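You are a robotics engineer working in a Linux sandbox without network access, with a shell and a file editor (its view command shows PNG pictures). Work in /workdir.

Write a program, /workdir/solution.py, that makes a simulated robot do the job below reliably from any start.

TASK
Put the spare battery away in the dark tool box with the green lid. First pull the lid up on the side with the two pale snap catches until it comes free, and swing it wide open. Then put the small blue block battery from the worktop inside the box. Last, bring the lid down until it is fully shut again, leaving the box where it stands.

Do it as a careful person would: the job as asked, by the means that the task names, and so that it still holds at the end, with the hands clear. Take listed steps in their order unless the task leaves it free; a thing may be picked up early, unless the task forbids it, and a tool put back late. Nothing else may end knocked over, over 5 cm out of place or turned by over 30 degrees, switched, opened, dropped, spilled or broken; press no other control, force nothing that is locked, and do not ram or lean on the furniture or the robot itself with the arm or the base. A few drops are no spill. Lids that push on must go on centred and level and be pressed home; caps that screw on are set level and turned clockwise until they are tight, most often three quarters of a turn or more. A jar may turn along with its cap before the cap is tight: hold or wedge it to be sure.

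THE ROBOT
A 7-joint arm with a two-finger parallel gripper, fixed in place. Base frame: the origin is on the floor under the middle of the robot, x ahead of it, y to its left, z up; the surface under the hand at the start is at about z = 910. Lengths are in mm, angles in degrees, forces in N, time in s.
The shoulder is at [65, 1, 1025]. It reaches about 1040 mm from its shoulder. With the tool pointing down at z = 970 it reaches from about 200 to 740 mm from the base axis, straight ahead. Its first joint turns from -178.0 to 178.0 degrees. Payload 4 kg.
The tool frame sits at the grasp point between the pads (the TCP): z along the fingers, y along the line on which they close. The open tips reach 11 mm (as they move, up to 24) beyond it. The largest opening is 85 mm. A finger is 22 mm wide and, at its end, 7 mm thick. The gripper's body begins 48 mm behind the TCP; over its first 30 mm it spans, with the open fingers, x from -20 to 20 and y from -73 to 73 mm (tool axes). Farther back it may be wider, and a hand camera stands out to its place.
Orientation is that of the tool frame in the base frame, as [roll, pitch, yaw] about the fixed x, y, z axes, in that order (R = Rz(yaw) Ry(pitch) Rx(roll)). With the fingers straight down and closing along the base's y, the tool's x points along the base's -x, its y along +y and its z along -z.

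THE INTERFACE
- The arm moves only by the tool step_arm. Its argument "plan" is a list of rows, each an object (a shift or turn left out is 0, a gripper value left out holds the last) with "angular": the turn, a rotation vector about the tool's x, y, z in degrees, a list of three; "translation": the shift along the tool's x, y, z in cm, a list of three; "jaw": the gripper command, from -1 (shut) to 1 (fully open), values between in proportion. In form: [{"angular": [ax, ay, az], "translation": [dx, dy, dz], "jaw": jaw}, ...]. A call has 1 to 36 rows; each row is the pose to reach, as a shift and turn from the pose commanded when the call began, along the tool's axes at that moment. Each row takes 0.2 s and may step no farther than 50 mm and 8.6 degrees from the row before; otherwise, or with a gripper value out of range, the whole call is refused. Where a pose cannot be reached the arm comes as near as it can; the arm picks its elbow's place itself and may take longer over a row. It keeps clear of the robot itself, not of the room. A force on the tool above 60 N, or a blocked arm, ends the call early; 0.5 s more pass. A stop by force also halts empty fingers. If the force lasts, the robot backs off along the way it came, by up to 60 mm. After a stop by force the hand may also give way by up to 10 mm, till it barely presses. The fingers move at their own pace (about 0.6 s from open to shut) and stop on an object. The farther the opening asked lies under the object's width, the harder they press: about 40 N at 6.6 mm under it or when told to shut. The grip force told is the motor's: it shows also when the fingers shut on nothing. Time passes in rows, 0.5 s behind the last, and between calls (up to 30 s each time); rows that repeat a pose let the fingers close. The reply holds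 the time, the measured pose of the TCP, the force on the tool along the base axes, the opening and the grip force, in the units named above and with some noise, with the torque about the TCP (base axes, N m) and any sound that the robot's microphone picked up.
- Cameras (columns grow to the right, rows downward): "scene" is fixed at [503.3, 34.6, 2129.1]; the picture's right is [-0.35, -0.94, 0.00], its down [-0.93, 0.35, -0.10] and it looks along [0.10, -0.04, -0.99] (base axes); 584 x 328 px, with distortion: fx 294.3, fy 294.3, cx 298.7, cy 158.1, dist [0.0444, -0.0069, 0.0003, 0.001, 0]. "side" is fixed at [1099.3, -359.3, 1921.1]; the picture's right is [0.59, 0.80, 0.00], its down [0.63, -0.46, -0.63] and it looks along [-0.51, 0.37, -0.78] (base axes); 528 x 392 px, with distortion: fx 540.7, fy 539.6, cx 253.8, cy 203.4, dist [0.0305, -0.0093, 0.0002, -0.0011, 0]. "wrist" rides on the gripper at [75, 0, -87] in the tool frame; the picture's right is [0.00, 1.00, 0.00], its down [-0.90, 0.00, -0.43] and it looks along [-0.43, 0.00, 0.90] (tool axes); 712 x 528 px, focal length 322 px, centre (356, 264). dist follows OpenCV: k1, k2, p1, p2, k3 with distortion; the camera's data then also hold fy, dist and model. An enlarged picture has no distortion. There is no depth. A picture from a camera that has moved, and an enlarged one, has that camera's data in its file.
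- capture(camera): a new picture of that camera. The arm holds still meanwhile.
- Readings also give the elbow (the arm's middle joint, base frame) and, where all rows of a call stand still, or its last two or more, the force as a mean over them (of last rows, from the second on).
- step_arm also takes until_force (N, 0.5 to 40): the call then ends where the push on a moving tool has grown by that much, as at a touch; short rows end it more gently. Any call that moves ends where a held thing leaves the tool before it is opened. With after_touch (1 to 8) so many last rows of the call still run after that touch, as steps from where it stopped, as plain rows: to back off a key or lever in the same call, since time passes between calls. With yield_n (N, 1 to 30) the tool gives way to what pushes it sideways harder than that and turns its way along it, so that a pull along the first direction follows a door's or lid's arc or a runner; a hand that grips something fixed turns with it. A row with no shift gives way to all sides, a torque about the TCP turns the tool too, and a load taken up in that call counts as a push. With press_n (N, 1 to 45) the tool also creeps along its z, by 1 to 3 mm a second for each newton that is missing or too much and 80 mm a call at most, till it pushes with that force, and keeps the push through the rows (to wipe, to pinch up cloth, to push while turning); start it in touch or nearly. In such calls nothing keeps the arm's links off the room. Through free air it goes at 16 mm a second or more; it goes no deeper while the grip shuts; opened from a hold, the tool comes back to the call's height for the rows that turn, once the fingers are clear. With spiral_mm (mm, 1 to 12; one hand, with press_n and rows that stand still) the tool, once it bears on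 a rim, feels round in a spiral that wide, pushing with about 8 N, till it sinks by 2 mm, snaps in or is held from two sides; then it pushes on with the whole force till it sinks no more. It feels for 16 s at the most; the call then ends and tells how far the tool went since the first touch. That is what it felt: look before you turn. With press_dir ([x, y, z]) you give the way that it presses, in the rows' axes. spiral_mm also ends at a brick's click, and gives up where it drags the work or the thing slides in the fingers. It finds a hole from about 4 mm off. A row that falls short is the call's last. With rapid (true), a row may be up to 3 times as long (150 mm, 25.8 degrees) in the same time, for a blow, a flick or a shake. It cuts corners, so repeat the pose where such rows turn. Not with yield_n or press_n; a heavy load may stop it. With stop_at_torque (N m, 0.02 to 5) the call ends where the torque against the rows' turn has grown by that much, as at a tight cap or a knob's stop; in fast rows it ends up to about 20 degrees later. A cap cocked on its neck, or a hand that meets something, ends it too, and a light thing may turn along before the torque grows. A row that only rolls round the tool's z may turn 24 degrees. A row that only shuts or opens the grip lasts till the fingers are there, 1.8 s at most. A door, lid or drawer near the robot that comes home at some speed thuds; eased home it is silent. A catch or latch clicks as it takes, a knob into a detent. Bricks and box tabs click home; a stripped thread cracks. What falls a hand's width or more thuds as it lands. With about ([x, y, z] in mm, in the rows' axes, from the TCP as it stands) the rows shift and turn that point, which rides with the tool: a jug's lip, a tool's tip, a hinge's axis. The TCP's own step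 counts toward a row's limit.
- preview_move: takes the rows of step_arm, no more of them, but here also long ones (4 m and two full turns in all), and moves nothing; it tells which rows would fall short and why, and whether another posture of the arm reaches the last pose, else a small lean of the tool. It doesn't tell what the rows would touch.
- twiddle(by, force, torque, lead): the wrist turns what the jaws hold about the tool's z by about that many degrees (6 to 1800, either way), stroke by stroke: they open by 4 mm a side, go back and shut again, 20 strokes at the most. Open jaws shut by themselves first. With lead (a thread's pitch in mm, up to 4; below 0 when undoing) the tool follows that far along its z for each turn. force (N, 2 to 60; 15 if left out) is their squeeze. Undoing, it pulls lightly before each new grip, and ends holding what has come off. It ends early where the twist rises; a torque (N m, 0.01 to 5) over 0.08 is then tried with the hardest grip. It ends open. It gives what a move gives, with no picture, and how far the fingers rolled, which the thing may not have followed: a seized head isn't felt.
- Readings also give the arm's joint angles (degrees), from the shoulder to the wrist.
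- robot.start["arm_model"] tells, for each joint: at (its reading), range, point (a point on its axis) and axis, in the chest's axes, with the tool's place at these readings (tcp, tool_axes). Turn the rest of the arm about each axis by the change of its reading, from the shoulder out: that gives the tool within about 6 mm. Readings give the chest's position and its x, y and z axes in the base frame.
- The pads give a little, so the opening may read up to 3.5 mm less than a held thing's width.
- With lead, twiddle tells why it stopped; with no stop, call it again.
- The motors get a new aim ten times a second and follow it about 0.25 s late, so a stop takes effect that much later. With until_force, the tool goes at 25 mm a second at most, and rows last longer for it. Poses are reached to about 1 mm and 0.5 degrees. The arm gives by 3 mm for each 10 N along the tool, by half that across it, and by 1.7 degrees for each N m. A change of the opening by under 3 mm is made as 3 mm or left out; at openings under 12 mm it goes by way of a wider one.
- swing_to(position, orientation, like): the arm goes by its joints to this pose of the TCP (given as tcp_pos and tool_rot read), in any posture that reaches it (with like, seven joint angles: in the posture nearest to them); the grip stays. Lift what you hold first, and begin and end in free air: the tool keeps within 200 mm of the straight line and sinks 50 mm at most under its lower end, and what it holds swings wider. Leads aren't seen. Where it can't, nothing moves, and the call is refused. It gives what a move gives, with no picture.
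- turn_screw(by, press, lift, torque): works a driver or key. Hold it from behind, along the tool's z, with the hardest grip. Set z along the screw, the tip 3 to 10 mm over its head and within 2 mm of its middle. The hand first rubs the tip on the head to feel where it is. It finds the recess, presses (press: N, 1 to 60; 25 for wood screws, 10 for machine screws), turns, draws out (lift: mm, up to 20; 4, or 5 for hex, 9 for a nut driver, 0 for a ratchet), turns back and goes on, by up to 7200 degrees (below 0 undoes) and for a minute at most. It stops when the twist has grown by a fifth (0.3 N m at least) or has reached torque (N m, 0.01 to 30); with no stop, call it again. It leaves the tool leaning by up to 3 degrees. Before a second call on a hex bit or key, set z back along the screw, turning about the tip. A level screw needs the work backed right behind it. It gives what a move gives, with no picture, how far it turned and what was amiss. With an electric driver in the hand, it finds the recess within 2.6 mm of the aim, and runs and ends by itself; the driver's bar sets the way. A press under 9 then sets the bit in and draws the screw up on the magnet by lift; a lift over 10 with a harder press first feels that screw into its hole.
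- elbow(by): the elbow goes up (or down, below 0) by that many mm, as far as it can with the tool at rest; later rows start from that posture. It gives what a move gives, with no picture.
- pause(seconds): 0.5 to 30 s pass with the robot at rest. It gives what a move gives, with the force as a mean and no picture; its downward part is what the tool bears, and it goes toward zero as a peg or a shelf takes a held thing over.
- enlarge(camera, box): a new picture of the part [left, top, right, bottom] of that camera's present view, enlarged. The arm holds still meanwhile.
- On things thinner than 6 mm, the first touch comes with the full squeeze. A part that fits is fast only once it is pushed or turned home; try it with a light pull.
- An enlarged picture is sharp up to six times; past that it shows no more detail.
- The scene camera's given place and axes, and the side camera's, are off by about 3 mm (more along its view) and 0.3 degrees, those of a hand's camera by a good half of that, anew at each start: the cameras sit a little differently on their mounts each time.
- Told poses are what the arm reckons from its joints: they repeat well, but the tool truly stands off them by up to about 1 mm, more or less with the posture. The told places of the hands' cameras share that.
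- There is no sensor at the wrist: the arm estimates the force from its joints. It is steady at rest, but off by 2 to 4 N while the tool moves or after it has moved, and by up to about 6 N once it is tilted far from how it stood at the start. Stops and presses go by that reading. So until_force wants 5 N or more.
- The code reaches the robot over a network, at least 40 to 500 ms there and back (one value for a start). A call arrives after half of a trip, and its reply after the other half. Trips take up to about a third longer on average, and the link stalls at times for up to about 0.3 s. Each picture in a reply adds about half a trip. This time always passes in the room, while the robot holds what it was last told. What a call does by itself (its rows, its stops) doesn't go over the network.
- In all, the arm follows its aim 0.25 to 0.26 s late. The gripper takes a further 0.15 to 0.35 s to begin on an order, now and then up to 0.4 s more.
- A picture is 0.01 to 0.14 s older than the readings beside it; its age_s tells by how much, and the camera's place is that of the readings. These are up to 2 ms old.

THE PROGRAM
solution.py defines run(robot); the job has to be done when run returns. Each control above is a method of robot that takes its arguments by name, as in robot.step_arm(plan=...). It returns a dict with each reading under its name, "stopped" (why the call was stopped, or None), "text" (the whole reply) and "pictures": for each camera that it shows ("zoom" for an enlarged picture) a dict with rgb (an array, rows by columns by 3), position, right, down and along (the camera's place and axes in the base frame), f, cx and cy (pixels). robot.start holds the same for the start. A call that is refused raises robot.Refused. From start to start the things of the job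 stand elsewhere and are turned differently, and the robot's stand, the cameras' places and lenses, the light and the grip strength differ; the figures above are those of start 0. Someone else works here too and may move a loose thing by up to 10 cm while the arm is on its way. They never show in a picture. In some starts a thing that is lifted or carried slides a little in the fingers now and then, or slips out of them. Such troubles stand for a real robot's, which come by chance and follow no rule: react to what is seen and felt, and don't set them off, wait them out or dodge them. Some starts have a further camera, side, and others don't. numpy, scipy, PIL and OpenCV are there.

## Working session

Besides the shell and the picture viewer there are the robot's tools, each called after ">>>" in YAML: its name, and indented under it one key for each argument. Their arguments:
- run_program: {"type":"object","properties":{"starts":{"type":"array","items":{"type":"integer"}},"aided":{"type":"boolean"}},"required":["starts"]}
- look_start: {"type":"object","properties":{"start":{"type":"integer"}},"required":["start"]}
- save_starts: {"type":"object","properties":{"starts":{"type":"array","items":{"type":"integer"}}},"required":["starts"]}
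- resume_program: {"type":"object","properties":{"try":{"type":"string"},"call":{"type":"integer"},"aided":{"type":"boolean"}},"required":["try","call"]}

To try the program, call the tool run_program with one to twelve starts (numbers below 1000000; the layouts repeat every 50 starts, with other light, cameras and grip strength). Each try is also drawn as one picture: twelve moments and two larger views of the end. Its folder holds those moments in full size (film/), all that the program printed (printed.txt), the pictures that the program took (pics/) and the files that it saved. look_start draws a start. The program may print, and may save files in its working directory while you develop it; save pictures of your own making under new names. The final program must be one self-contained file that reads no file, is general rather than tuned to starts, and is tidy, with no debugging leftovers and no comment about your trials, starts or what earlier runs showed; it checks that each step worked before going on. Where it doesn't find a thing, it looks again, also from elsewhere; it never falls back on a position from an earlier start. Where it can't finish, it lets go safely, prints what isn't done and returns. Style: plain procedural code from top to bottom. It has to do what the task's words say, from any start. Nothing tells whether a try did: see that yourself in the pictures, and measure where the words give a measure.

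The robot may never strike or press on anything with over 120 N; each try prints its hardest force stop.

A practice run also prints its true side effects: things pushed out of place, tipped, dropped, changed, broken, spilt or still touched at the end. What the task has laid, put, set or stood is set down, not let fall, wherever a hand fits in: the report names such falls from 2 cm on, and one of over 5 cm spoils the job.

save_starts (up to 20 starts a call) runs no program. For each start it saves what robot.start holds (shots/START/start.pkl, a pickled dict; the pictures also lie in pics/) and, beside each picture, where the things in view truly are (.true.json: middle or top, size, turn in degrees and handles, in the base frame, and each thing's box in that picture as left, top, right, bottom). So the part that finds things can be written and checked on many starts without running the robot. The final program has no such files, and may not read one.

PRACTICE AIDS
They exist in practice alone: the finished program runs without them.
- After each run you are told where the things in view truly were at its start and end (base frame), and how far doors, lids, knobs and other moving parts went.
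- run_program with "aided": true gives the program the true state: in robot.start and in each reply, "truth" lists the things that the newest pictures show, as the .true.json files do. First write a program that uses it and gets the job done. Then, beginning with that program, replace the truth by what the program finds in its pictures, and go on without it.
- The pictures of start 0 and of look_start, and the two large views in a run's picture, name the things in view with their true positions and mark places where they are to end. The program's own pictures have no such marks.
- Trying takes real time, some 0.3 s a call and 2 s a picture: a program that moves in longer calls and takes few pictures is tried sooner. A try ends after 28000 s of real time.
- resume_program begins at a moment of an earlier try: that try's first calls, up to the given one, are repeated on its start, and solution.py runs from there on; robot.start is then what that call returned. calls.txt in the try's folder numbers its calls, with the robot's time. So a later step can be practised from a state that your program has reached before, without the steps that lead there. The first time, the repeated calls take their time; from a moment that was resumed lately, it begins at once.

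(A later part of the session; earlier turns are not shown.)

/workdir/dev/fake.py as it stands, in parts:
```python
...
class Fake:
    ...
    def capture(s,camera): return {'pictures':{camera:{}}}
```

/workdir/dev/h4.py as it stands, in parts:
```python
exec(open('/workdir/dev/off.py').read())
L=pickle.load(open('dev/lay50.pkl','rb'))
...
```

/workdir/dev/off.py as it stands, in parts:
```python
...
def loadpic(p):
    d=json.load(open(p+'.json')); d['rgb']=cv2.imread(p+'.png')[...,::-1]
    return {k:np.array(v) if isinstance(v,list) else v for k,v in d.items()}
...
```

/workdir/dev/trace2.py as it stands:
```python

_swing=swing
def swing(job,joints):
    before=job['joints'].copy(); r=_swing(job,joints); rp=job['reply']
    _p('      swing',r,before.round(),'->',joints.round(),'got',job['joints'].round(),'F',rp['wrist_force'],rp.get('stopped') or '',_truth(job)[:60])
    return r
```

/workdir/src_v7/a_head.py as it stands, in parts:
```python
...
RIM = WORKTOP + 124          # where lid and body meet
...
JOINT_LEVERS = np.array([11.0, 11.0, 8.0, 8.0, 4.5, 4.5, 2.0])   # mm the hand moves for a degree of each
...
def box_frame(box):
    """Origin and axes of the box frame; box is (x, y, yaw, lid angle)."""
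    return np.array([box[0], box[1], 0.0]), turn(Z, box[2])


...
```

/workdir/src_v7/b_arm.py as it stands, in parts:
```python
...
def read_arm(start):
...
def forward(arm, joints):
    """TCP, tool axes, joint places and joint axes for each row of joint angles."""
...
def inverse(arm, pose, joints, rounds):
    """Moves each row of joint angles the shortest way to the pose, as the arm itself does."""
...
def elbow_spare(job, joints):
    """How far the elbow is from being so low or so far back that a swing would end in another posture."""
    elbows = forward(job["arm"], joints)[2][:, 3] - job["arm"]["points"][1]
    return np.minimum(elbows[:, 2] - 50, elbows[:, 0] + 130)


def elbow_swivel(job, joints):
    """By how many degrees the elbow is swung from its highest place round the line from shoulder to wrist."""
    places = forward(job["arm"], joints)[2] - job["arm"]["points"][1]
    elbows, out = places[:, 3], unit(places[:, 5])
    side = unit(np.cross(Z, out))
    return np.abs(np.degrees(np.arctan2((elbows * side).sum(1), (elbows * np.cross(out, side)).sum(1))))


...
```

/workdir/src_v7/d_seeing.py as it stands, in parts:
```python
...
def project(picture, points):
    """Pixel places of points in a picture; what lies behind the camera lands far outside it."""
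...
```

View /workdir/runs/073_start452/film.png

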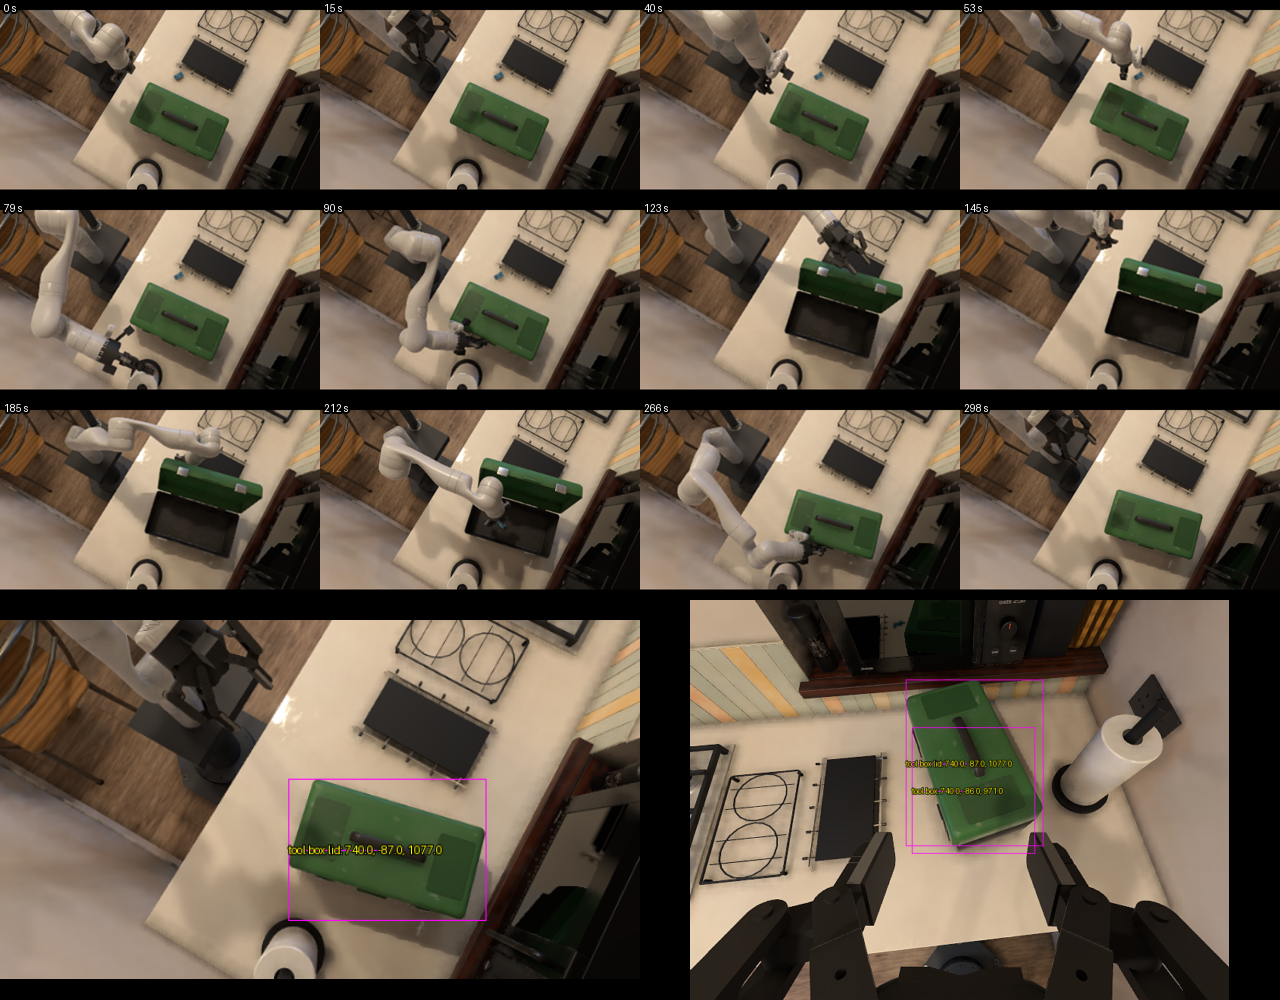

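```bash
cd /workdir && md5sum solution.py && cat runs/073_start452/calls.txt | awk '{printf "%s:%s:%s  ",$1,$2,$4}'; echo; ls runs/073_start452/pics | grep png | tr '\n' ' '; ls runs/073_start452/film
```

```text
9932e3f7495baac9dbd9db70a4257260  solution.py
1:2.0:step_arm  2:7.2:swing_to  3:12.3:swing_to  4:13.5:pause  5:13.7:capture  6:15.0:pause  7:15.2:capture  8:17.9:swing_to  9:19.9:swing_to  10:22.0:swing_to  11:23.3:pause  12:23.5:capture  13:26.2:swing_to  14:28.6:swing_to  15:31.0:swing_to  16:33.4:swing_to  17:34.6:pause  18:34.8:capture  19:37.4:swing_to  20:39.8:swing_to  21:42.1:swing_to  22:44.5:swing_to  23:45.7:pause  24:45.9:capture  25:47.3:pause  26:47.5:capture  27:49.6:swing_to  28:51.5:swing_to  29:53.4:swing_to  30:54.5:pause  31:54.7:capture  32:61.4:step_arm  33:66.4:swing_to  34:68.2:swing_to  35:70.4:swing_to  36:72.6:swing_to  37:74.8:swing_to  38:77.0:swing_to  39:79.3:swing_to  40:81.5:swing_to  41:83.3:swing_to  42:84.5:pause  43:84.7:capture  44:86.9:step_arm  45:88.6:step_arm  46:90.5:step_arm  47:105.9:step_arm  48:108.3:step_arm  49:110.0:step_arm  50:111.7:step_arm  51:112.9:pause  52:113.1:capture  53:122.7:swing_to  54:124.7:swing_to  55:126.9:swing_to  56:129.0:swing_to  57:131.0:swing_to  58:133.1:swing_to  59:134.3:pause  60:134.5:capture  61:136.0:pause  62:136.2:capture  63:140.7:swing_to  64:142.8:swing_to  65:145.1:swing_to  66:147.3:swing_to  67:149.6:swing_to  68:151.9:swing_to  69:154.2:swing_to  70:155.4:pause  71:155.6:capture  72:159.8:step_arm  73:164.2:swing_to  74:168.6:swing_to  75:169.8:pause  76:170.0:capture  77:171.8:step_arm  78:174.9:step_arm  79:176.6:step_arm  80:179.4:step_arm  81:184.6:swing_to  82:186.8:swing_to  83:188.6:swing_to  84:190.1:swing_to  85:191.7:swing_to  86:193.4:swing_to  87:194.8:swing_to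  88:196.5:swing_to  89:199.4:step_arm  90:202.3:step_arm  91:204.0:step_arm  92:205.6:step_arm  93:207.3:step_arm  94:210.9:step_arm  95:212.1:pause  96:212.3:capture  97:216.1:swing_to  98:219.0:swing_to  99:222.0:swing_to  100:224.9:swing_to  101:226.2:pause  102:226.3:capture  103:232.4:step_arm  104:236.0:swing_to  105:238.0:swing_to  106:239.9:swing_to  107:241.7:swing_to  108:243.5:swing_to  109:244.7:pause  110:244.9:capture  111:246.9:step_arm  112:248.6:step_arm  113:250.5:step_arm  114:266.3:step_arm  115:268.6:step_arm  116:270.3:step_arm  117:272.1:step_arm  118:273.3:pause  119:273.5:capture  120:278.7:swing_to  121:282.3:swing_to  122:285.2:swing_to  123:288.1:swing_to  124:289.3:pause  125:289.6:capture  126:291.5:step_arm  127:292.4:step_arm  128:294.2:swing_to  129:296.2:swing_to  130:298.0:swing_to  
000_scene.png 000_side.png 000_wrist.png 007_wrist.png 009_scene.png 015_wrist.png 023_wrist.png 031_wrist.png 033_scene.png 039_wrist.png 056_scene.png 068_scene.png 078_wrist.png 080_scene.png 091_wrist.png 097_wrist.png 121_scene.png 128_wrist.png 137_scene.png 147_scene.png 154_wrist.png 00_0s.png
01_15s.png
02_40s.png
03_53s.png
04_79s.png
05_90s.png
06_123s.png
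07_145s.png
08_185s.png
09_212s.png
10_266s.png
11_298s.png
```

```bash
cd /workdir && cat > solution.py <<'E'
def run(robot):
    s=robot.start
    print({k:s[k] for k in ('time_s','tcp_pos','tool_rot','wrist_force','ft_torque','width','gripper_force','joint angles') if k in s}, s.get('stopped'))
    r=robot.capture(camera='scene')
    for t in r['truth']:
        if 'tool box' in t['name']: print(t)
    robot.capture(camera='wrist'); robot.capture(camera='side')
E
```

```text
(no output)
```

>>> resume_program:
  try: "runs/073_start452"
  call: 45
  aided: true

```text
start 452: the program ran to its end; ended at 90 s after 3 calls; force stops 0; side effects: tool box is still touched; tool box lid is still touched; picture: runs/074_start452/film.png
truly, at the start (base frame, mm): tool box lid middle [680.0, -107.0, 1077.0], turned to -0.0 degrees (shut 0.0, open 105.0); new battery middle [571.0, 108.0, 918.0], turned 63.0 degrees; tool box middle [680.0, -106.0, 971.0], turned 5.0 degrees; utensil drawer middle [565.0, -246.0, 800.0], slid to 0.0 (shut 0.0, open 430.0)
truly, at the end (base frame, mm): tool box lid middle [680.0, -107.0, 1077.0], turned to -0.0 degrees (shut 0.0, open 105.0); new battery middle [571.0, 108.0, 918.0], turned 63.0 degrees; tool box middle [680.0, -106.0, 971.0], turned 5.0 degrees; kitchen roll middle [680.0, -410.0, 1042.0], turned -90.0 degrees; kitchen roll holder middle [680.0, -410.0, 1075.0], turned -90.0 degrees; front side wall socket switch middle [773.0, -528.0, 1131.0], turned to 16.0 degrees (shut 0.0, open 16.0); back side wall socket switch middle [794.0, -528.0, 1131.0], turned to 16.0 degrees (shut 0.0, open 16.0); microwave start button middle [1029.0, -245.0, 1100.0], slid to -0.0 (shut 0.0, open 2.0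); microwave stop button middle [1029.0, -195.0, 1100.0], slid to -0.0 (shut 0.0, open 2.0); microwave time dial middle [1021.0, -220.0, 1163.0], turned to 0.0 degrees (shut 0.0, open 300.0)
truly, parts that move: tool box lid turns from 0 (shut) to 105 (open) degrees: -0 at the start, -0 to -0 on the way, -0 at the end; utensil drawer slides from 0 (shut) to 430 (open) mm: 0 at the start, 0 to 0 on the way, 0 at the end; cutlery drawer slides from 0 (shut) to 430 (open) mm: 0 at the start, 0 to 0 on the way, 0 at the end; microwave time dial turns from 0 (shut) to 300 (open) degrees: 0 at the start, 0 to 0 on the way, 0 at the end; microwave door turns from 0 (shut) to 95 (open) degrees: 0 at the start, 0 to 0 on the way, 0 at the end; front side wall socket switch turns from 0 (shut) to 16 (open) degrees: 16 at the start, 16 to 16 on the way, 16 at the end; back side wall socket switch turns from 0 (shut) to 16 (open) degrees: 16 at the start, 16 to 16 on the way, 16 at the end; microwave stop button slides from 0 (shut) to 2 (open) mm: -0 at the start, -0 to -0 on the way, -0 at the end
{'time_s': 88.6, 'tcp_pos': [655.0, -229.4, 1048.4], 'tool_rot': [130.9, -11.6, 108.1], 'wrist_force': [-2.8, -3.2, -1.1], 'ft_torque': [0.22, -0.11, 0.14], 'width': 26.4, 'gripper_force': 1.0, 'joint angles': [-9.8, 42.2, 58.3, 83.1, 94.3, -86.9, 2.1]} None
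{'name': 'tool box lid', 'centre': [680.0, -107.0, 1077.0], 'handles': [[689.0, -212.0, 1040.0]], 'moves': 'turns', 'axis': [-1.0, -0.08, 0.0], 'pivot': [671.0, 0.0, 1034.0], 'now': -0.0, 'shut_open': [0.0, 105.0]}
{'name': 'tool box', 'centre': [680.0, -106.0, 971.0], 'size': [400.0, 208.0, 123.0], 'yaw': 5.0, 'tilt': 0, 'foot_top_z': [910.0, 1033.0]}
```

>>> resume_program:
  try: "runs/073_start452"
  call: 46
  aided: true

```text
start 452: the program ran to its end; ended at 91 s after 3 calls; force stops 0; side effects: tool box lid is still touched; picture: runs/075_start452/film.png
truly, at the start (base frame, mm): tool box lid middle [680.0, -107.0, 1077.0], turned to -0.0 degrees (shut 0.0, open 105.0); new battery middle [571.0, 108.0, 918.0], turned 63.0 degrees; tool box middle [680.0, -106.0, 971.0], turned 5.0 degrees; utensil drawer middle [565.0, -246.0, 800.0], slid to 0.0 (shut 0.0, open 430.0)
truly, at the end (base frame, mm): tool box lid middle [680.0, -104.0, 1083.0], turned to 3.2 degrees (shut 0.0, open 105.0); new battery middle [571.0, 108.0, 918.0], turned 63.0 degrees; tool box middle [680.0, -105.0, 971.0], turned 5.0 degrees; kitchen roll middle [680.0, -410.0, 1042.0], turned -90.0 degrees; kitchen roll holder middle [680.0, -410.0, 1075.0], turned -90.0 degrees; front side wall socket switch middle [773.0, -528.0, 1131.0], turned to 16.0 degrees (shut 0.0, open 16.0); back side wall socket switch middle [794.0, -528.0, 1131.0], turned to 16.0 degrees (shut 0.0, open 16.0); microwave start button middle [1029.0, -245.0, 1100.0], slid to -0.0 (shut 0.0, open 2.0); microwave stop button middle [1029.0, -195.0, 1100.0], slid to -0.0 (shut 0.0, open 2.0); microwave time dial middle [1021.0, -220.0, 1163.0], turned to 0.0 degrees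 (shut 0.0, open 300.0)
truly, parts that move: tool box lid turns from 0 (shut) to 105 (open) degrees: -0 at the start, -0 to 3.2 on the way, 3.2 at the end; utensil drawer slides from 0 (shut) to 430 (open) mm: 0 at the start, 0 to 0 on the way, 0 at the end; front side wall socket switch turns from 0 (shut) to 16 (open) degrees: 16 at the start, 16 to 16 on the way, 16 at the end; back side wall socket switch turns from 0 (shut) to 16 (open) degrees: 16 at the start, 16 to 16 on the way, 16 at the end; microwave start button slides from 0 (shut) to 2 (open) mm: -0 at the start, -0 to -0 on the way, -0 at the end; microwave stop button slides from 0 (shut) to 2 (open) mm: -0 at the start, -0 to -0 on the way, -0 at the end; microwave time dial turns from 0 (shut) to 300 (open) degrees: 0 at the start, 0 to 0 on the way, 0 at the end
{'time_s': 90.5, 'tcp_pos': [655.3, -226.5, 1068.0], 'tool_rot': [132.0, -7.2, 107.9], 'wrist_force': [-3.2, -2.4, -4.6], 'ft_torque': [0.35, -0.38, -0.04], 'width': 26.4, 'gripper_force': 1.6, 'joint angles': [-6.3, 39.4, 60.6, 83.4, 96.7, -83.9, 2.0]} None
{'name': 'tool box lid', 'centre': [680.0, -104.0, 1083.0], 'handles': [[689.0, -211.0, 1052.0]], 'moves': 'turns', 'axis': [-1.0, -0.08, 0.0], 'pivot': [671.0, 1.0, 1034.0], 'now': 3.2, 'shut_open': [0.0, 105.0]}
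{'name': 'tool box', 'centre': [680.0, -105.0, 971.0], 'size': [400.0, 208.0, 123.0], 'yaw': 5.0, 'tilt': 0, 'foot_top_z': [910.0, 1033.0]}
```

>>> resume_program:
  try: "runs/073_start452"
  call: 47
  aided: true

```text
start 452: the program ran to its end; ended at 107 s after 3 calls; force stops 0; side effects: tool box lid is still touched; picture: runs/076_start452/film.png
truly, at the start (base frame, mm): tool box lid middle [680.0, -107.0, 1077.0], turned to -0.0 degrees (shut 0.0, open 105.0); new battery middle [571.0, 108.0, 918.0], turned 63.0 degrees; tool box middle [680.0, -106.0, 971.0], turned 5.0 degrees; utensil drawer middle [565.0, -246.0, 800.0], slid to 0.0 (shut 0.0, open 430.0)
truly, at the end (base frame, mm): tool box lid middle [667.0, 59.0, 1134.0], turned to 98.8 degrees (shut 0.0, open 105.0); new battery middle [571.0, 108.0, 918.0], turned 63.0 degrees; tool box middle [680.0, -105.0, 971.0], turned 5.0 degrees; roasting trivet middle [695.0, 250.0, 922.0], turned -90.0 degrees; microwave door middle [1040.0, 19.0, 1198.0], turned to 0.0 degrees (shut 0.0, open 95.0)
truly, parts that move: tool box lid turns from 0 (shut) to 105 (open) degrees: -0 at the start, -0 to 98.9 on the way, 98.8 at the end; utensil drawer slides from 0 (shut) to 430 (open) mm: 0 at the start, 0 to 0 on the way, 0 at the end; front side wall socket switch turns from 0 (shut) to 16 (open) degrees: 16 at the start, 16 to 16 on the way, 16 at the end; back side wall socket switch turns from 0 (shut) to 16 (open) degrees: 16 at the start, 16 to 16 on the way, 16 at the end; microwave start button slides from 0 (shut) to 2 (open) mm: -0 at the start, -0 to -0 on the way, -0 at the end; microwave stop button slides from 0 (shut) to 2 (open) mm: -0 at the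 start, -0 to -0 on the way, -0 at the end; microwave time dial turns from 0 (shut) to 300 (open) degrees: 0 at the start, 0 to 0 on the way, 0 at the end; microwave door turns from 0 (shut) to 95 (open) degrees: 0 at the start, 0 to 0 on the way, 0 at the end
{'time_s': 105.9, 'tcp_pos': [633.3, 45.8, 1257.6], 'tool_rot': [-155.0, 76.0, 166.9], 'wrist_force': [-0.3, 0.4, -0.8], 'ft_torque': [-0.06, -0.24, 0.11], 'width': 26.4, 'gripper_force': 0.6, 'joint angles': [79.4, 64.7, 120.1, 95.0, 135.7, -38.3, -7.9]} None
{'name': 'tool box lid', 'centre': [667.0, 59.0, 1134.0], 'handles': [[668.0, 39.0, 1244.0]], 'moves': 'turns', 'axis': [-1.0, -0.08, 0.0], 'pivot': [671.0, 1.0, 1034.0], 'now': 98.9, 'shut_open': [0.0, 105.0]}
{'name': 'tool box', 'centre': [680.0, -105.0, 971.0], 'size': [400.0, 208.0, 123.0], 'yaw': 5.0, 'tilt': 0, 'foot_top_z': [910.0, 1033.0]}
```

>>> resume_program:
  try: "runs/073_start452"
  call: 50
  aided: true

```text
start 452: the program ran to its end; ended at 113 s after 3 calls; force stops 0; side effects: none; picture: runs/077_start452/film.png
truly, at the start (base frame, mm): tool box lid middle [680.0, -107.0, 1077.0], turned to -0.0 degrees (shut 0.0, open 105.0); new battery middle [571.0, 108.0, 918.0], turned 63.0 degrees; tool box middle [680.0, -106.0, 971.0], turned 5.0 degrees; utensil drawer middle [565.0, -246.0, 800.0], slid to 0.0 (shut 0.0, open 430.0)
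truly, at the end (base frame, mm): tool box lid middle [666.0, 69.0, 1127.0], turned to 105.0 degrees (shut 0.0, open 105.0); new battery middle [571.0, 108.0, 918.0], turned 63.0 degrees; tool box middle [680.0, -105.0, 971.0], turned 5.0 degrees; roasting trivet middle [695.0, 250.0, 922.0], turned -90.0 degrees; microwave door middle [1040.0, 19.0, 1198.0], turned to 0.0 degrees (shut 0.0, open 95.0)
truly, parts that move: tool box lid turns from 0 (shut) to 105 (open) degrees: -0 at the start, -0 to 105 on the way, 105 at the end; utensil drawer slides from 0 (shut) to 430 (open) mm: 0 at the start, 0 to 0 on the way, 0 at the end; front side wall socket switch turns from 0 (shut) to 16 (open) degrees: 16 at the start, 16 to 16 on the way, 16 at the end; back side wall socket switch turns from 0 (shut) to 16 (open) degrees: 16 at the start, 16 to 16 on the way, 16 at the end; microwave start button slides from 0 (shut) to 2 (open) mm: -0 at the start, -0 to -0 on the way, -0 at the end; microwave stop button slides from 0 (shut) to 2 (open) mm: -0 at the start, -0 to -0 on the way, -0 at the end; microwave time dial turns from 0 (shut) to 300 (open) degrees: 0 at the start, 0 to 0 on the way, 0 at the end; microwave door turns from 0 (shut) to 95 (open) degrees: 0 at the start, 0 to 0 on the way, 0 at the end
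{'time_s': 111.7, 'tcp_pos': [631.5, 67.7, 1269.6], 'tool_rot': [-134.2, 76.7, -172.7], 'wrist_force': [-0.9, 0.0, -1.8], 'ft_torque': [-0.18, -0.47, 0.02], 'width': 42.3, 'gripper_force': 0.0, 'joint angles': [80.0, 68.1, 122.0, 93.3, 137.4, -39.2, -8.6]} None
{'name': 'tool box lid', 'centre': [666.0, 69.0, 1127.0], 'handles': [[666.0, 61.0, 1239.0]], 'moves': 'turns', 'axis': [-1.0, -0.08, 0.0], 'pivot': [671.0, 1.0, 1034.0], 'now': 105.0, 'shut_open': [0.0, 105.0]}
{'name': 'tool box', 'centre': [680.0, -105.0, 971.0], 'size': [400.0, 208.0, 123.0], 'yaw': 5.0, 'tilt': 0, 'foot_top_z': [910.0, 1033.0]}
```

>>> resume_program:
  try: "runs/073_start452"
  call: 53
  aided: true

```text
start 452: the program ran to its end; ended at 121 s after 3 calls; force stops 0; side effects: none; picture: runs/078_start452/film.png
truly, at the start (base frame, mm): tool box lid middle [680.0, -107.0, 1077.0], turned to -0.0 degrees (shut 0.0, open 105.0); new battery middle [571.0, 108.0, 918.0], turned 63.0 degrees; tool box middle [680.0, -106.0, 971.0], turned 5.0 degrees; utensil drawer middle [565.0, -246.0, 800.0], slid to 0.0 (shut 0.0, open 430.0)
truly, at the end (base frame, mm): tool box lid middle [666.0, 69.0, 1127.0], turned to 105.0 degrees (shut 0.0, open 105.0); new battery middle [571.0, 108.0, 918.0], turned 63.0 degrees; tool box middle [680.0, -105.0, 971.0], turned 5.0 degrees; microwave door middle [1040.0, 19.0, 1198.0], turned to 0.0 degrees (shut 0.0, open 95.0)
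truly, parts that move: tool box lid turns from 0 (shut) to 105 (open) degrees: -0 at the start, -0 to 105 on the way, 105 at the end; utensil drawer slides from 0 (shut) to 430 (open) mm: 0 at the start, 0 to 0 on the way, 0 at the end; microwave door turns from 0 (shut) to 95 (open) degrees: 0 at the start, 0 to 0 on the way, 0 at the end
{'time_s': 120.0, 'tcp_pos': [682.6, 89.6, 1376.8], 'tool_rot': [84.8, 82.8, 61.4], 'wrist_force': [-0.4, -0.5, -1.5], 'ft_torque': [-0.1, -0.27, 0.02], 'width': 42.3, 'gripper_force': 0.0, 'joint angles': [73.0, 16.4, 54.9, 90.2, 88.4, 41.5, 67.6]} None
{'name': 'tool box lid', 'centre': [666.0, 69.0, 1127.0], 'handles': [[666.0, 61.0, 1239.0]], 'moves': 'turns', 'axis': [-1.0, -0.08, 0.0], 'pivot': [671.0, 1.0, 1034.0], 'now': 105.0, 'shut_open': [0.0, 105.0]}
{'name': 'tool box', 'centre': [680.0, -105.0, 971.0], 'size': [400.0, 208.0, 123.0], 'yaw': 5.0, 'tilt': 0, 'foot_top_z': [910.0, 1033.0]}
```

```bash
cd /workdir && cat > dev/ov2.py <<'E'
exec(open('/workdir/dev/off.py').read())
d='runs/073_start452'; box=np.array([680,-105,185,0.])
ims=[]
for n in ('056','068','080','121','137','147'):
    pic=loadpic(f'{d}/pics/{n}_scene'); k=3
    im=cv2.resize(np.ascontiguousarray(pic['rgb'][...,::-1]),None,fx=k,fy=k,interpolation=cv2.INTER_CUBIC)
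    o,A=box_frame(box); c=o+np.array([[-200,-104,RIM],[200,-104,RIM],[200,104,RIM],[-200,104,RIM]])@A.T
    p=((project(pic,c)+.5)*k).astype(np.int32); cv2.polylines(im,[p],True,(0,0,255),1)
    m=p.mean(0).astype(int); im=cv2.copyMakeBorder(im,300,300,300,300,0)[m[1]+60:m[1]+480,m[0]+60:m[0]+540].copy()
    cv2.putText(im,n,(5,25),0,0.9,(0,0,255),2); ims.append(im)
cv2.imwrite('/tmp/ov.png',np.vstack([np.hstack(ims[:3]),np.hstack(ims[3:])]))
E
python3 dev/ov2.py
```

```text
(no output)
```

View /tmp/ov.png

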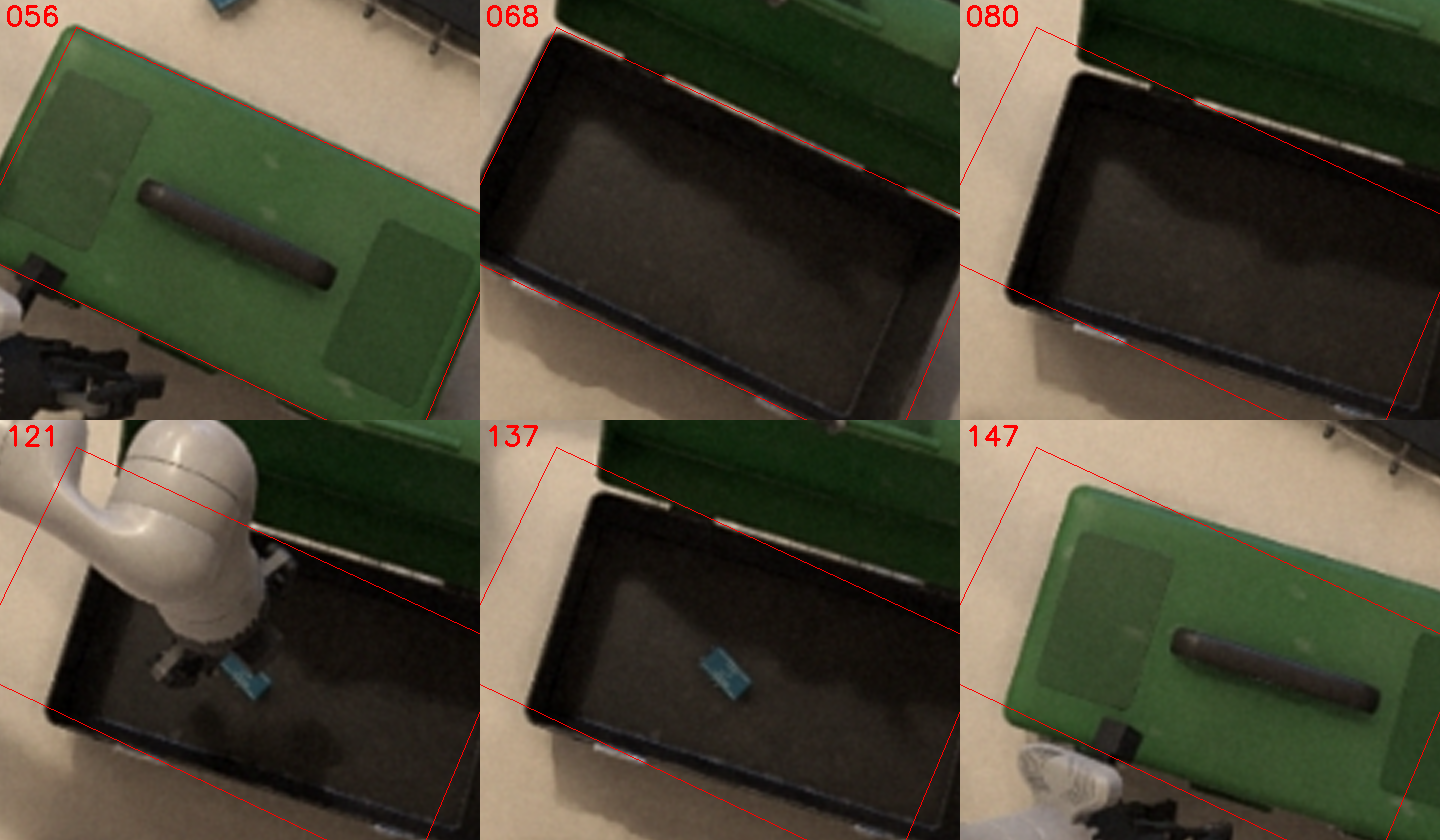

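```bash
cd /workdir && cat src/*.py dev/trace.py dev/trace2.py > solution.py; python3 - <<'E'
import cv2,numpy as np
a=cv2.imread('/workdir/runs/073_start452/film/06_123s.png'); import glob
b=cv2.imread(sorted(glob.glob('/workdir/runs/078_start452/film/*.png'))[-1]); c=cv2.imread(sorted(glob.glob('/workdir/runs/077_start452/film/*.png'))[-1]); print(a.shape,b.shape)
cv2.imwrite('/tmp/c.png',np.hstack([c,a,b]))
E
```

```text
(400, 640, 3) (400, 640, 3)
```

>>> run_program:
  starts: [452]

```text
start 452: the program ran to its end; ended at 303 s after 133 calls; force stops 0; side effects: none; picture: runs/079_start452/film.png
truly, at the start (base frame, mm): tool box lid middle [680.0, -107.0, 1077.0], turned to -0.0 degrees (shut 0.0, open 105.0); new battery middle [571.0, 108.0, 918.0], turned 63.0 degrees; tool box middle [680.0, -106.0, 971.0], turned 5.0 degrees; utensil drawer middle [565.0, -246.0, 800.0], slid to 0.0 (shut 0.0, open 430.0)
truly, at the end (base frame, mm): tool box lid middle [680.0, -106.0, 1077.0], turned to -0.0 degrees (shut 0.0, open 105.0); new battery middle [679.0, -119.0, 922.0], turned 154.0 degrees; tool box middle [680.0, -105.0, 971.0], turned 5.0 degrees
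truly, parts that move: tool box lid turns from 0 (shut) to 105 (open) degrees: -0 at the start, -0 to 105 on the way, -0 at the end; utensil drawer slides from 0 (shut) to 430 (open) mm: 0 at the start, 0 to 0 on the way, 0 at the end; microwave door turns from 0 (shut) to 95 (open) degrees: 0 at the start, 0 to 0 on the way, 0 at the end; microwave time dial turns from 0 (shut) to 300 (open) degrees: 0 at the start, 0 to 0 on the way, 0 at the end; microwave stop button slides from 0 (shut) to 2 (open) mm: -0 at the start, -0 to -0 on the way, -0 at the end; front side wall socket switch turns from 0 (shut) to 16 (open) degrees: 16 at the start, 16 to 16 on the way, 16 at the end; back side wall socket switch turns from 0 (shut) to 16 (open) degrees: 16 at the start, 16 to 16 on the way, 16 at the end; pepper mill head turns from 0 (shut) to 360 (open) degrees: -0 at the start, -0 to -0 on the way, -0 at the end
Done: the battery is in the tool box and the lid is shut.
```

View /tmp/c.png

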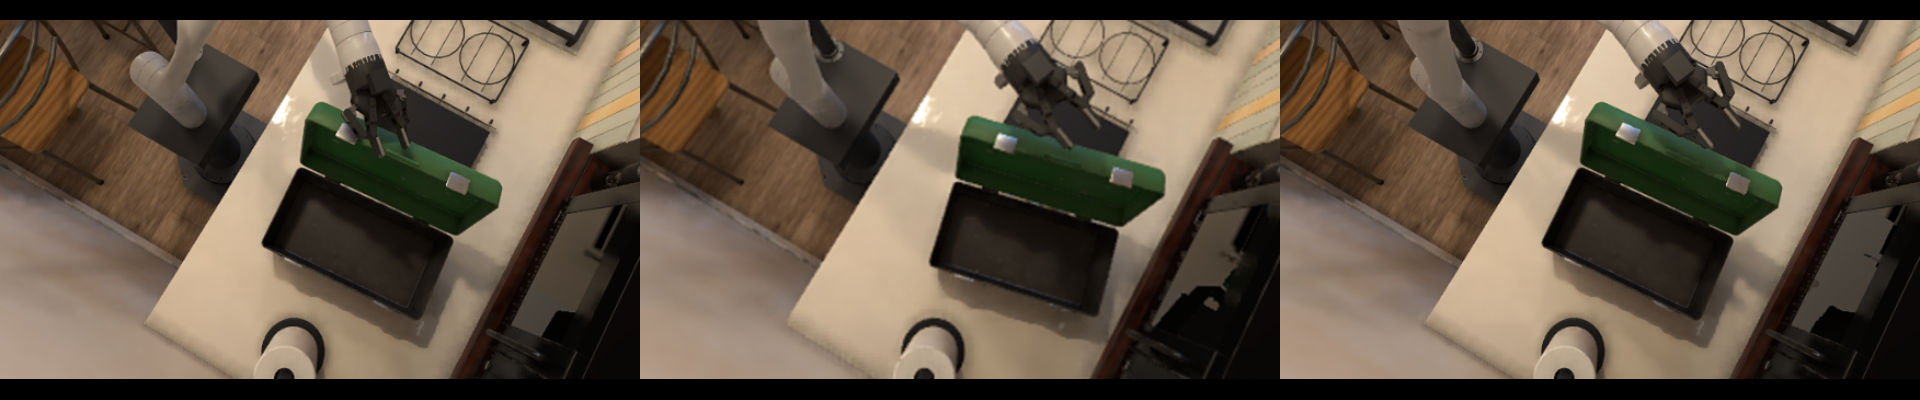

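```bash
cd /workdir && grep -n -A16 'swing_lid' runs/079_start452/trace.txt | head -24 | cut -c1-200; grep -n -B14 'swing_lid' runs/079_start452/trace.txt | head -16 | cut -c1-200; ls dev/sw*.py; head -40 dev/sw5.py
```

```text
57: swing_lid  -> True [2.8s] box [ 677.9 -103.6  184.8  103. ] 
58-  picture 8 scene
59-  moved_box (<pic> [ 677.9 -103.6  184.8  103. ]) -> None [0.0s] 
60-      swing True [ 80.  68. 122.  93. 138. -39.  -9.] -> [ 79.  55. 119.  90. 113. -20.   6.] got [ 80.  52. 116.  90. 124. -17.  -1.] F [-1.9, -0.3, -1.5]  
61-      swing True [ 80.  52. 116.  90. 124. -17.  -1.] -> [ 78.  42. 117.  87.  89.  -2.  21.] got [ 78.  41. 117.  87.  90.  -1.  20.] F [-1.2, 0.5, -2.3]  
62-      swing True [ 78.  41. 117.  87.  90.  -1.  20.] -> [ 76.  29. 115.  84.  65.  17.  37.] got [ 77.  28. 115.  84.  64.  17.  38.] F [-2.2, 0.0, -3.3]  
63-      swing True [ 77.  28. 115.  84.  64.  17.  38.] -> [ 75.  15. 112.  81.  40.  35.  52.] got [ 75.  16. 112.  81.  40.  35.  52.] F [-0.6, -0.4, -1.5]  
64-      swing True [ 75.  16. 112.  81.  40.  35.  52.] -> [ 74.   2. 110.  77.  16.  54.  67.] got [ 70.   3. 108.  78.  14.  53.  68.] F [0.2, -1.3, 0.1]  
65-      swing True [ 70.   3. 108.  78.  14.  53.  68.] -> [ 73. -11. 107.  74.  -9.  73.  83.] got [ 71. -12. 104.  75.  -7.  72.  81.] F [0.6, 0.6, -0.4]  
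66-      swing True [ 71. -12. 104.  75.  -7.  72.  81.] -> [ 71. -24. 105.  71. -33.  91.  98.] got [ 71. -27. 100.  71. -29.  90.  95.] F [-1.3, -0.6, -0.7]  
67-  travel True 7 calls [ 445.6 -173.7 1308.3] [ 71. -24. 105.  71. -33.  91.  98.]
68-  picture 9 wrist
69-  see_box (<pic> [ 677.9 -103.6  184.8  103. ]) -> [ 680.  -105.2  184.6  104.5] [0.1s] 
70- check_box  -> True [0.3s] box [ 680.  -105.2  184.6  104.5] 
71-work_lid  -> True [4.8s] box [ 680.  -105.2  184.6  104.5] 
72- picture 10 scene
73-      swing True [ 71. -27. 100.  71. -29.  90.  95.] -> [ 63. -20.  81.  71. -24.  86.  65.] got [ 63. -21.  80.  71. -23.  85.  64.] F [-1.5, -1.1, -0.3]  
--
135: swing_lid  -> True [1.5s] box [ 680.  -105.9  184.6    0. ] 
136-  picture 16 scene
137-  moved_box (<pic> [ 680.  -105.9  184.6    0. ]) -> None [0.0s] 
138-      swing True [-71.  47. -56.  77. -10.  45. 143.] -> [-71.  43. -52.  73. -12.  52. 121.] got [-71.  43. -52.  73. -13.  52. 122.] F [-1.5, 0.5, -1.4]  
139-      swing True [-71.  43. -52.  73. -13.  52. 122.] -> [-69.  36. -50.  63. -15.  66.  86.] got [-68.  35. -48.  63. -16.  67.  87.] F [0.2, 0.4, -0.8]  
140-      swing True [-68.  35. -48.  63. -16.  67.  87.] -> [-67.  29. -48.  54. -17.  81.  51.] got [-66.  29. -46.  54. -18.  81.  51.] F [-0.7, -0.6, -0.3]  
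43- plan_lid ( 103.0) -> ((-72, 42, 1, -35.0) [-11.6  45.3  60.9  79.7  91.5 -90.9   1.3] 103.0) [1.7s] 
44-      swing True [ 3. 16. -9. 85.  2. 73. 11.] -> [ -1.   8. -12.  83.   2.  69.  27.] got [ -0.   8. -11.  83.   2.  69.  28.] F [-0.4, -1.1, -0.9]  
45-      swing True [ -0.   8. -11.  83.   2.  69.  28.] -> [ -5.  -1. -15.  81.   2.  65.  44.] got [ -1.  -1. -11.  81.   3.  66.  44.] F [0.6, 0.1, -1.1]  
46-      swing True [ -1.  -1. -11.  81.   3.  66.  44.] -> [-7.  4. -3. 80. 18. 31. 35.] got [-7.  4. -3. 80. 18. 31. 36.] F [-1.6, 0.4, -1.6]  
47-      swing True [-7.  4. -3. 80. 18. 31. 36.] -> [-9.  9.  9. 79. 34. -3. 27.] got [-9.  9.  9. 79. 32. -3. 29.] F [-1.8, -0.6, -0.7]  
48-      swing True [-9.  9.  9. 79. 32. -3. 29.] -> [-10.  14.  22.  78.  49. -38.  18.] got [-12.  14.  20.  78.  50. -37.  18.] F [-2.8, -0.4, -1.3]  
49-      swing True [-12.  14.  20.  78.  50. -37.  18.] -> [-12.  19.  34.  77.  65. -72.  10.] got [-13.  19.  32.  77.  65. -72.  10.] F [-2.1, 0.1, -0.3]  
50-      swing True [-13.  19.  32.  77.  65. -72.  10.] -> [-12.  29.  51.  80.  81. -81.   3.] got [-13.  29.  51.  80.  80. -82.   4.] F [-0.3, -1.9, -0.8]  
51-      swing True [-13.  29.  51.  80.  80. -82.   4.] -> [-13.  40.  68.  83.  97. -90.  -3.] got [-14.  38.  65.  83.  99. -88.  -4.] F [-0.3, -1.2, -0.8]  
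52-      swing True [-14.  38.  65.  83.  99. -88.  -4.] -> [-12.  45.  61.  80.  91. -91.   1.] got [-13.  44.  57.  79.  94. -88.   1.] F [0.2, -1.0, -1.0]  
53-  travel True 9 calls [ 657.7 -247.5 1048.5] [-12.  45.  61.  80.  91. -91.   1.]
54-  picture 7 scene
55-  moved_box (<pic> [ 678.1 -106.5  184.8    0. ]) -> None [0.0s] 
56-  hand_angle ( (-72, 42, 1, -35.0)) -> 103.0 [0.0s] 
57: swing_lid  -> True [2.8s] box [ 677.9 -103.6  184.8  103. ] 
--
dev/sw.py
dev/sw2.py
dev/sw3.py
dev/sw4.py
dev/sw5.py
exec(open('/workdir/dev/off.py').read())
np.set_printoptions(linewidth=220,suppress=True)
s=pickle.load(open('/workdir/shots/0/start.pkl','rb')); arm=read_arm(s)
def feat(q):
    tcp,tool,P,_=forward(arm,q[None]); P=P[0]; sh,el,wr=P[1],P[3],P[5]
    out=unit(wr-sh); up=unit(Z-out*out[2]); side=np.cross(up,out); e=el-sh
    return np.degrees(np.arctan2(e@side,e@up)), e, wr-sh, tcp[0]
rows=[]; ref=[]
for f in sorted(glob.glob('/workdir/runs/058*/probe.pkl')):
    for r in pickle.load(open(f,'rb')):
        if r is None: continue
        a,b,g,tx=r
        if g is None: ref.append((a,b,tx)); continue
        sa,ea,wa,t=feat(b); sg,eg,_,_=feat(g); s0=feat(a)[0]
        rows.append((np.linalg.norm(ea-eg),s0,sa,sg,ea,eg,wa,b,g,a))
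if __name__=='__main__':
  print(len(rows),len(ref), np.histogram([r[0] for r in rows],[0,3,10,20,30,50,100,200,1000])[0])
  for a,b,tx in ref[:12]: print(a.astype(int),b.astype(int),feat(b)[1].astype(int),tx[:90])
  rows.sort(key=lambda r:-r[0])
  for r in rows[:50]: print('%3d sw %4d %4d %4d'%r[:4],r[4].astype(int),'wr',r[6].astype(int),r[7].astype(int),(r[8]-r[7]).astype(int))
```

```bash
cd /workdir && cat > dev/sw6.py <<'E'
exec(open('/workdir/dev/sw5.py').read().split('rows=[]')[0])
import re
def allswings():
    out=[]
    for f in sorted(glob.glob('/workdir/runs/*/probe.pkl')):
        for r in pickle.load(open(f,'rb')):
            if r is None or len(r)!=4 or r[2] is None: continue
            out.append((f.split('/')[-2],*map(np.array,r[:3])))
    for f in sorted(glob.glob('/workdir/runs/*/trace.txt')):
        for l in open(f):
            m=re.match(r'\s+swing \w+ \[(.*?)\] -> \[(.*?)\] got \[(.*?)\]',l)
            if m: out.append((f.split('/')[-2],*[np.array(m[i].split(),float) for i in (1,2,3)]))
    return out
if __name__=='__main__':
    print(arm['range'].T)
    S=allswings(); print(len(S))
    job=dict(arm=arm)
    A,B,G=(np.array([s[i] for s in S]) for i in (1,2,3))
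    dev=np.abs(B-G).max(1); sp=elbow_spare(job,B); sv=elbow_swivel(job,B)
    print(np.histogram(dev,[0,3,10,20,30,50,100,400])[0])
    ok=sp>0
    print('with elbow spare',ok.sum(),np.histogram(dev[ok],[0,3,10,20,30,50,100,400])[0])
    for lo,hi in ((0,20),(20,40),(40,55),(55,65),(65,75),(75,90),(90,180)):
        k=ok&(sv>=lo)&(sv<hi); print(lo,hi,k.sum(),np.histogram(dev[k],[0,3,10,20,30,50,100,400])[0])
    for i in np.argsort(-dev*ok)[:22]: print(S[i][0],int(dev[i]),'spare %d swivel %d'%(sp[i],sv[i]),A[i].astype(int),B[i].astype(int),(G[i]-B[i]).astype(int))
    q0=np.array([80.0, 68.1, 122.0, 93.3, 137.4, -39.2, -8.6])
    s=pickle.load(open('/workdir/shots/2/start.pkl','rb')); arm2=read_arm(s)
    g=np.array([73.0, 16.4, 54.9, 90.2, 88.4, 41.5, 67.6]); t,R,_,_=forward(arm2,g[None])
    J,re_=inverse(arm2,(t[0],R[0]),q0+np.random.default_rng(0).normal(0,25,(400,7)),40)
    J=J[re_]; d=np.abs(J-q0)@JOINT_LEVERS
    print('start swivel',elbow_swivel(dict(arm=arm2),q0[None]),elbow_spare(dict(arm=arm2),q0[None]))
    for i in np.argsort(d)[:60:8]: print(int(d[i]),J[i].round(),elbow_swivel(dict(arm=arm2),J[i][None]).round(),elbow_spare(dict(arm=arm2),J[i][None]).round())
E
python3 dev/sw6.py
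```

```text
[[-175. -126. -175.    2. -175. -117. -175.]
 [ 175.  126.  175.  145.  175.  117.  175.]]
3914
[2765  952  126   30   30    6    5]
with elbow spare 3807 [2692  933  120   26   28    5    3]
0 20 2444 [1747  602   77   13    5    0    0]
20 40 551 [454  92   4   1   0   0   0]
40 55 258 [189  66   2   0   1   0   0]
55 65 135 [94 37  3  1  0  0  0]
65 75 115 [64 37  8  4  2  0  0]
75 90 125 [67 41  9  5  2  0  1]
90 180 179 [77 58 17  2 18  5  2]
059_start140 168 spare 251 swivel 77 [ 47  29 123 100 -34 -13 160] [ 39  43 131  95 -45  -8 162] [ -64  -48 -131   -1  168   76 -116]
059_start140 130 spare 230 swivel 109 [ -20   36 -128   74   46  -35 -146] [ -30   48 -136   65   40  -42 -160] [-111  -54    3    0  130  104   93]
058_start141 116 spare 32 swivel 153 [  70  -35    3  118   50   16 -101] [ 73 -53  -3 125  34  22 -90] [ -93    4   12    0 -116   69  112]
059_start140 75 spare 139 swivel 130 [  16   55 -130   66   83  -74  -91] [  22   63 -142   59   98  -43 -111] [-14 -34  75   0 -69 -43 -25]
059_start140 73 spare 195 swivel 100 [ 23  39 131  93  70 -34 -27] [ 16  53 138  90  53 -24 -13] [ 58 -47 -20   0  73  68  -9]
058_start140 67 spare 4 swivel 119 [ 69 -47  34  75  63  28 146] [ 68 -55  32  86  78  26 140] [-50  33  24   0  10 -67 -56]
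058_start143 52 spare 177 swivel 100 [-94 -31 -45  59  87  58  93] [-103  -56  -50   85   86   44  111] [ 13  39 -52   0  45  52  16]
059_start140 52 spare 140 swivel 96 [  34   49 -110   34   57  -69  -72] [  29   63 -110   59   73  -55  -50] [  1 -22  52   0 -39 -24 -20]
058_start143 46 spare 181 swivel 91 [ -79   36 -101   83  -17   56  -25] [ -63   57 -113   74  -43   49  -43] [ -2 -26  45   0 -46  33  14]
059_start140 46 spare 143 swivel 103 [  32   41 -115   33  -27   21   33] [  26   63 -115   48  -61   20   26] [ -1 -17  45   0 -46  22   2]
059_start140 45 spare 173 swivel 96 [ -76   61 -111   81   39  -51    6] [ -73   58 -117   75   35  -38   45] [ -5 -28  45   0 -10 -19 -45]
058_start143 40 spare 185 swivel 117 [-100  -36  -42   73   34   65   72] [-103  -55  -37   72   32   63   88] [ 19  19 -28   0  40  25 -19]
060_start240 40 spare 43 swivel 16 [-72  -9  15 120 -57 101  12] [-31 -13  49 122 -56  92  12] [-40   5 -33   0  -2   9   6]
060_start240 40 spare 49 swivel 15 [-71  -8  16 122 -59 101  20] [-31 -12  50 124 -57  92  18] [-40   5 -33  -1  -2   9   5]
059_start140 39 spare 201 swivel 80 [  26   62 -114   48  -63   21   27] [   3   54 -102   68  -73   40   19] [  2 -19  39   0 -32  27  -1]
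058_start140 38 spare 163 swivel 94 [ -4  44  94  41 105  40 -89] [-12  58 118  74  99  50 -94] [  3 -23 -38   0  29  29  13]
059_start140 38 spare 159 swivel 103 [ -73   59 -118   76   34  -38   46] [ -68   60 -120   64   43  -46   57] [ -6 -20  38   0 -20 -15 -29]
058_start140 37 spare 270 swivel 72 [ 19  19  93  69  62  -2 -24] [ 11  39 109  66  70   2 -41] [ -1 -18 -37   0  36  25  -4]
058_start143 35 spare 282 swivel 68 [ 3 16 75 55 13 47 84] [ 8 36 98 51  1 47 85] [ -3 -10 -29   0  35   4 -17]
057_start140 35 spare 150 swivel 108 [-101  -43  -47   86   -5   78  -33] [-110  -61  -44   90  -11   81  -52] [ 18  22 -24   0  32   2 -35]
059_start140 33 spare 177 swivel 95 [ -69   59 -118   64   42  -47   56] [ -62   58 -114   66   49  -56   74] [ -4 -18  33   0 -22 -15 -22]
058_start141 33 spare 240 swivel 42 [ 39  27  58 100 100  38  61] [34 45 63 89 90 38 97] [-16 -10 -33   0  13  20   2]
start swivel [100.5] [101.9]
357 [ 78.  59. 122.  90. 110. -27.   7.] [94.] [161.]
359 [ 77.  59. 122.  90. 109. -27.   7.] [94.] [160.]
361 [ 77.  60. 123.  90. 109. -28.   7.] [94.] [158.]
364 [ 77.  60. 123.  90. 108. -28.   7.] [95.] [157.]
366 [ 78.  58. 121.  90. 112. -25.   5.] [91.] [168.]
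368 [ 79.  58. 120.  90. 113. -25.   5.] [91.] [170.]
374 [ 79.  57. 119.  90. 115. -24.   4.] [89.] [175.]
376 [ 76.  61. 124.  90. 106. -30.   8.] [97.] [148.]
```

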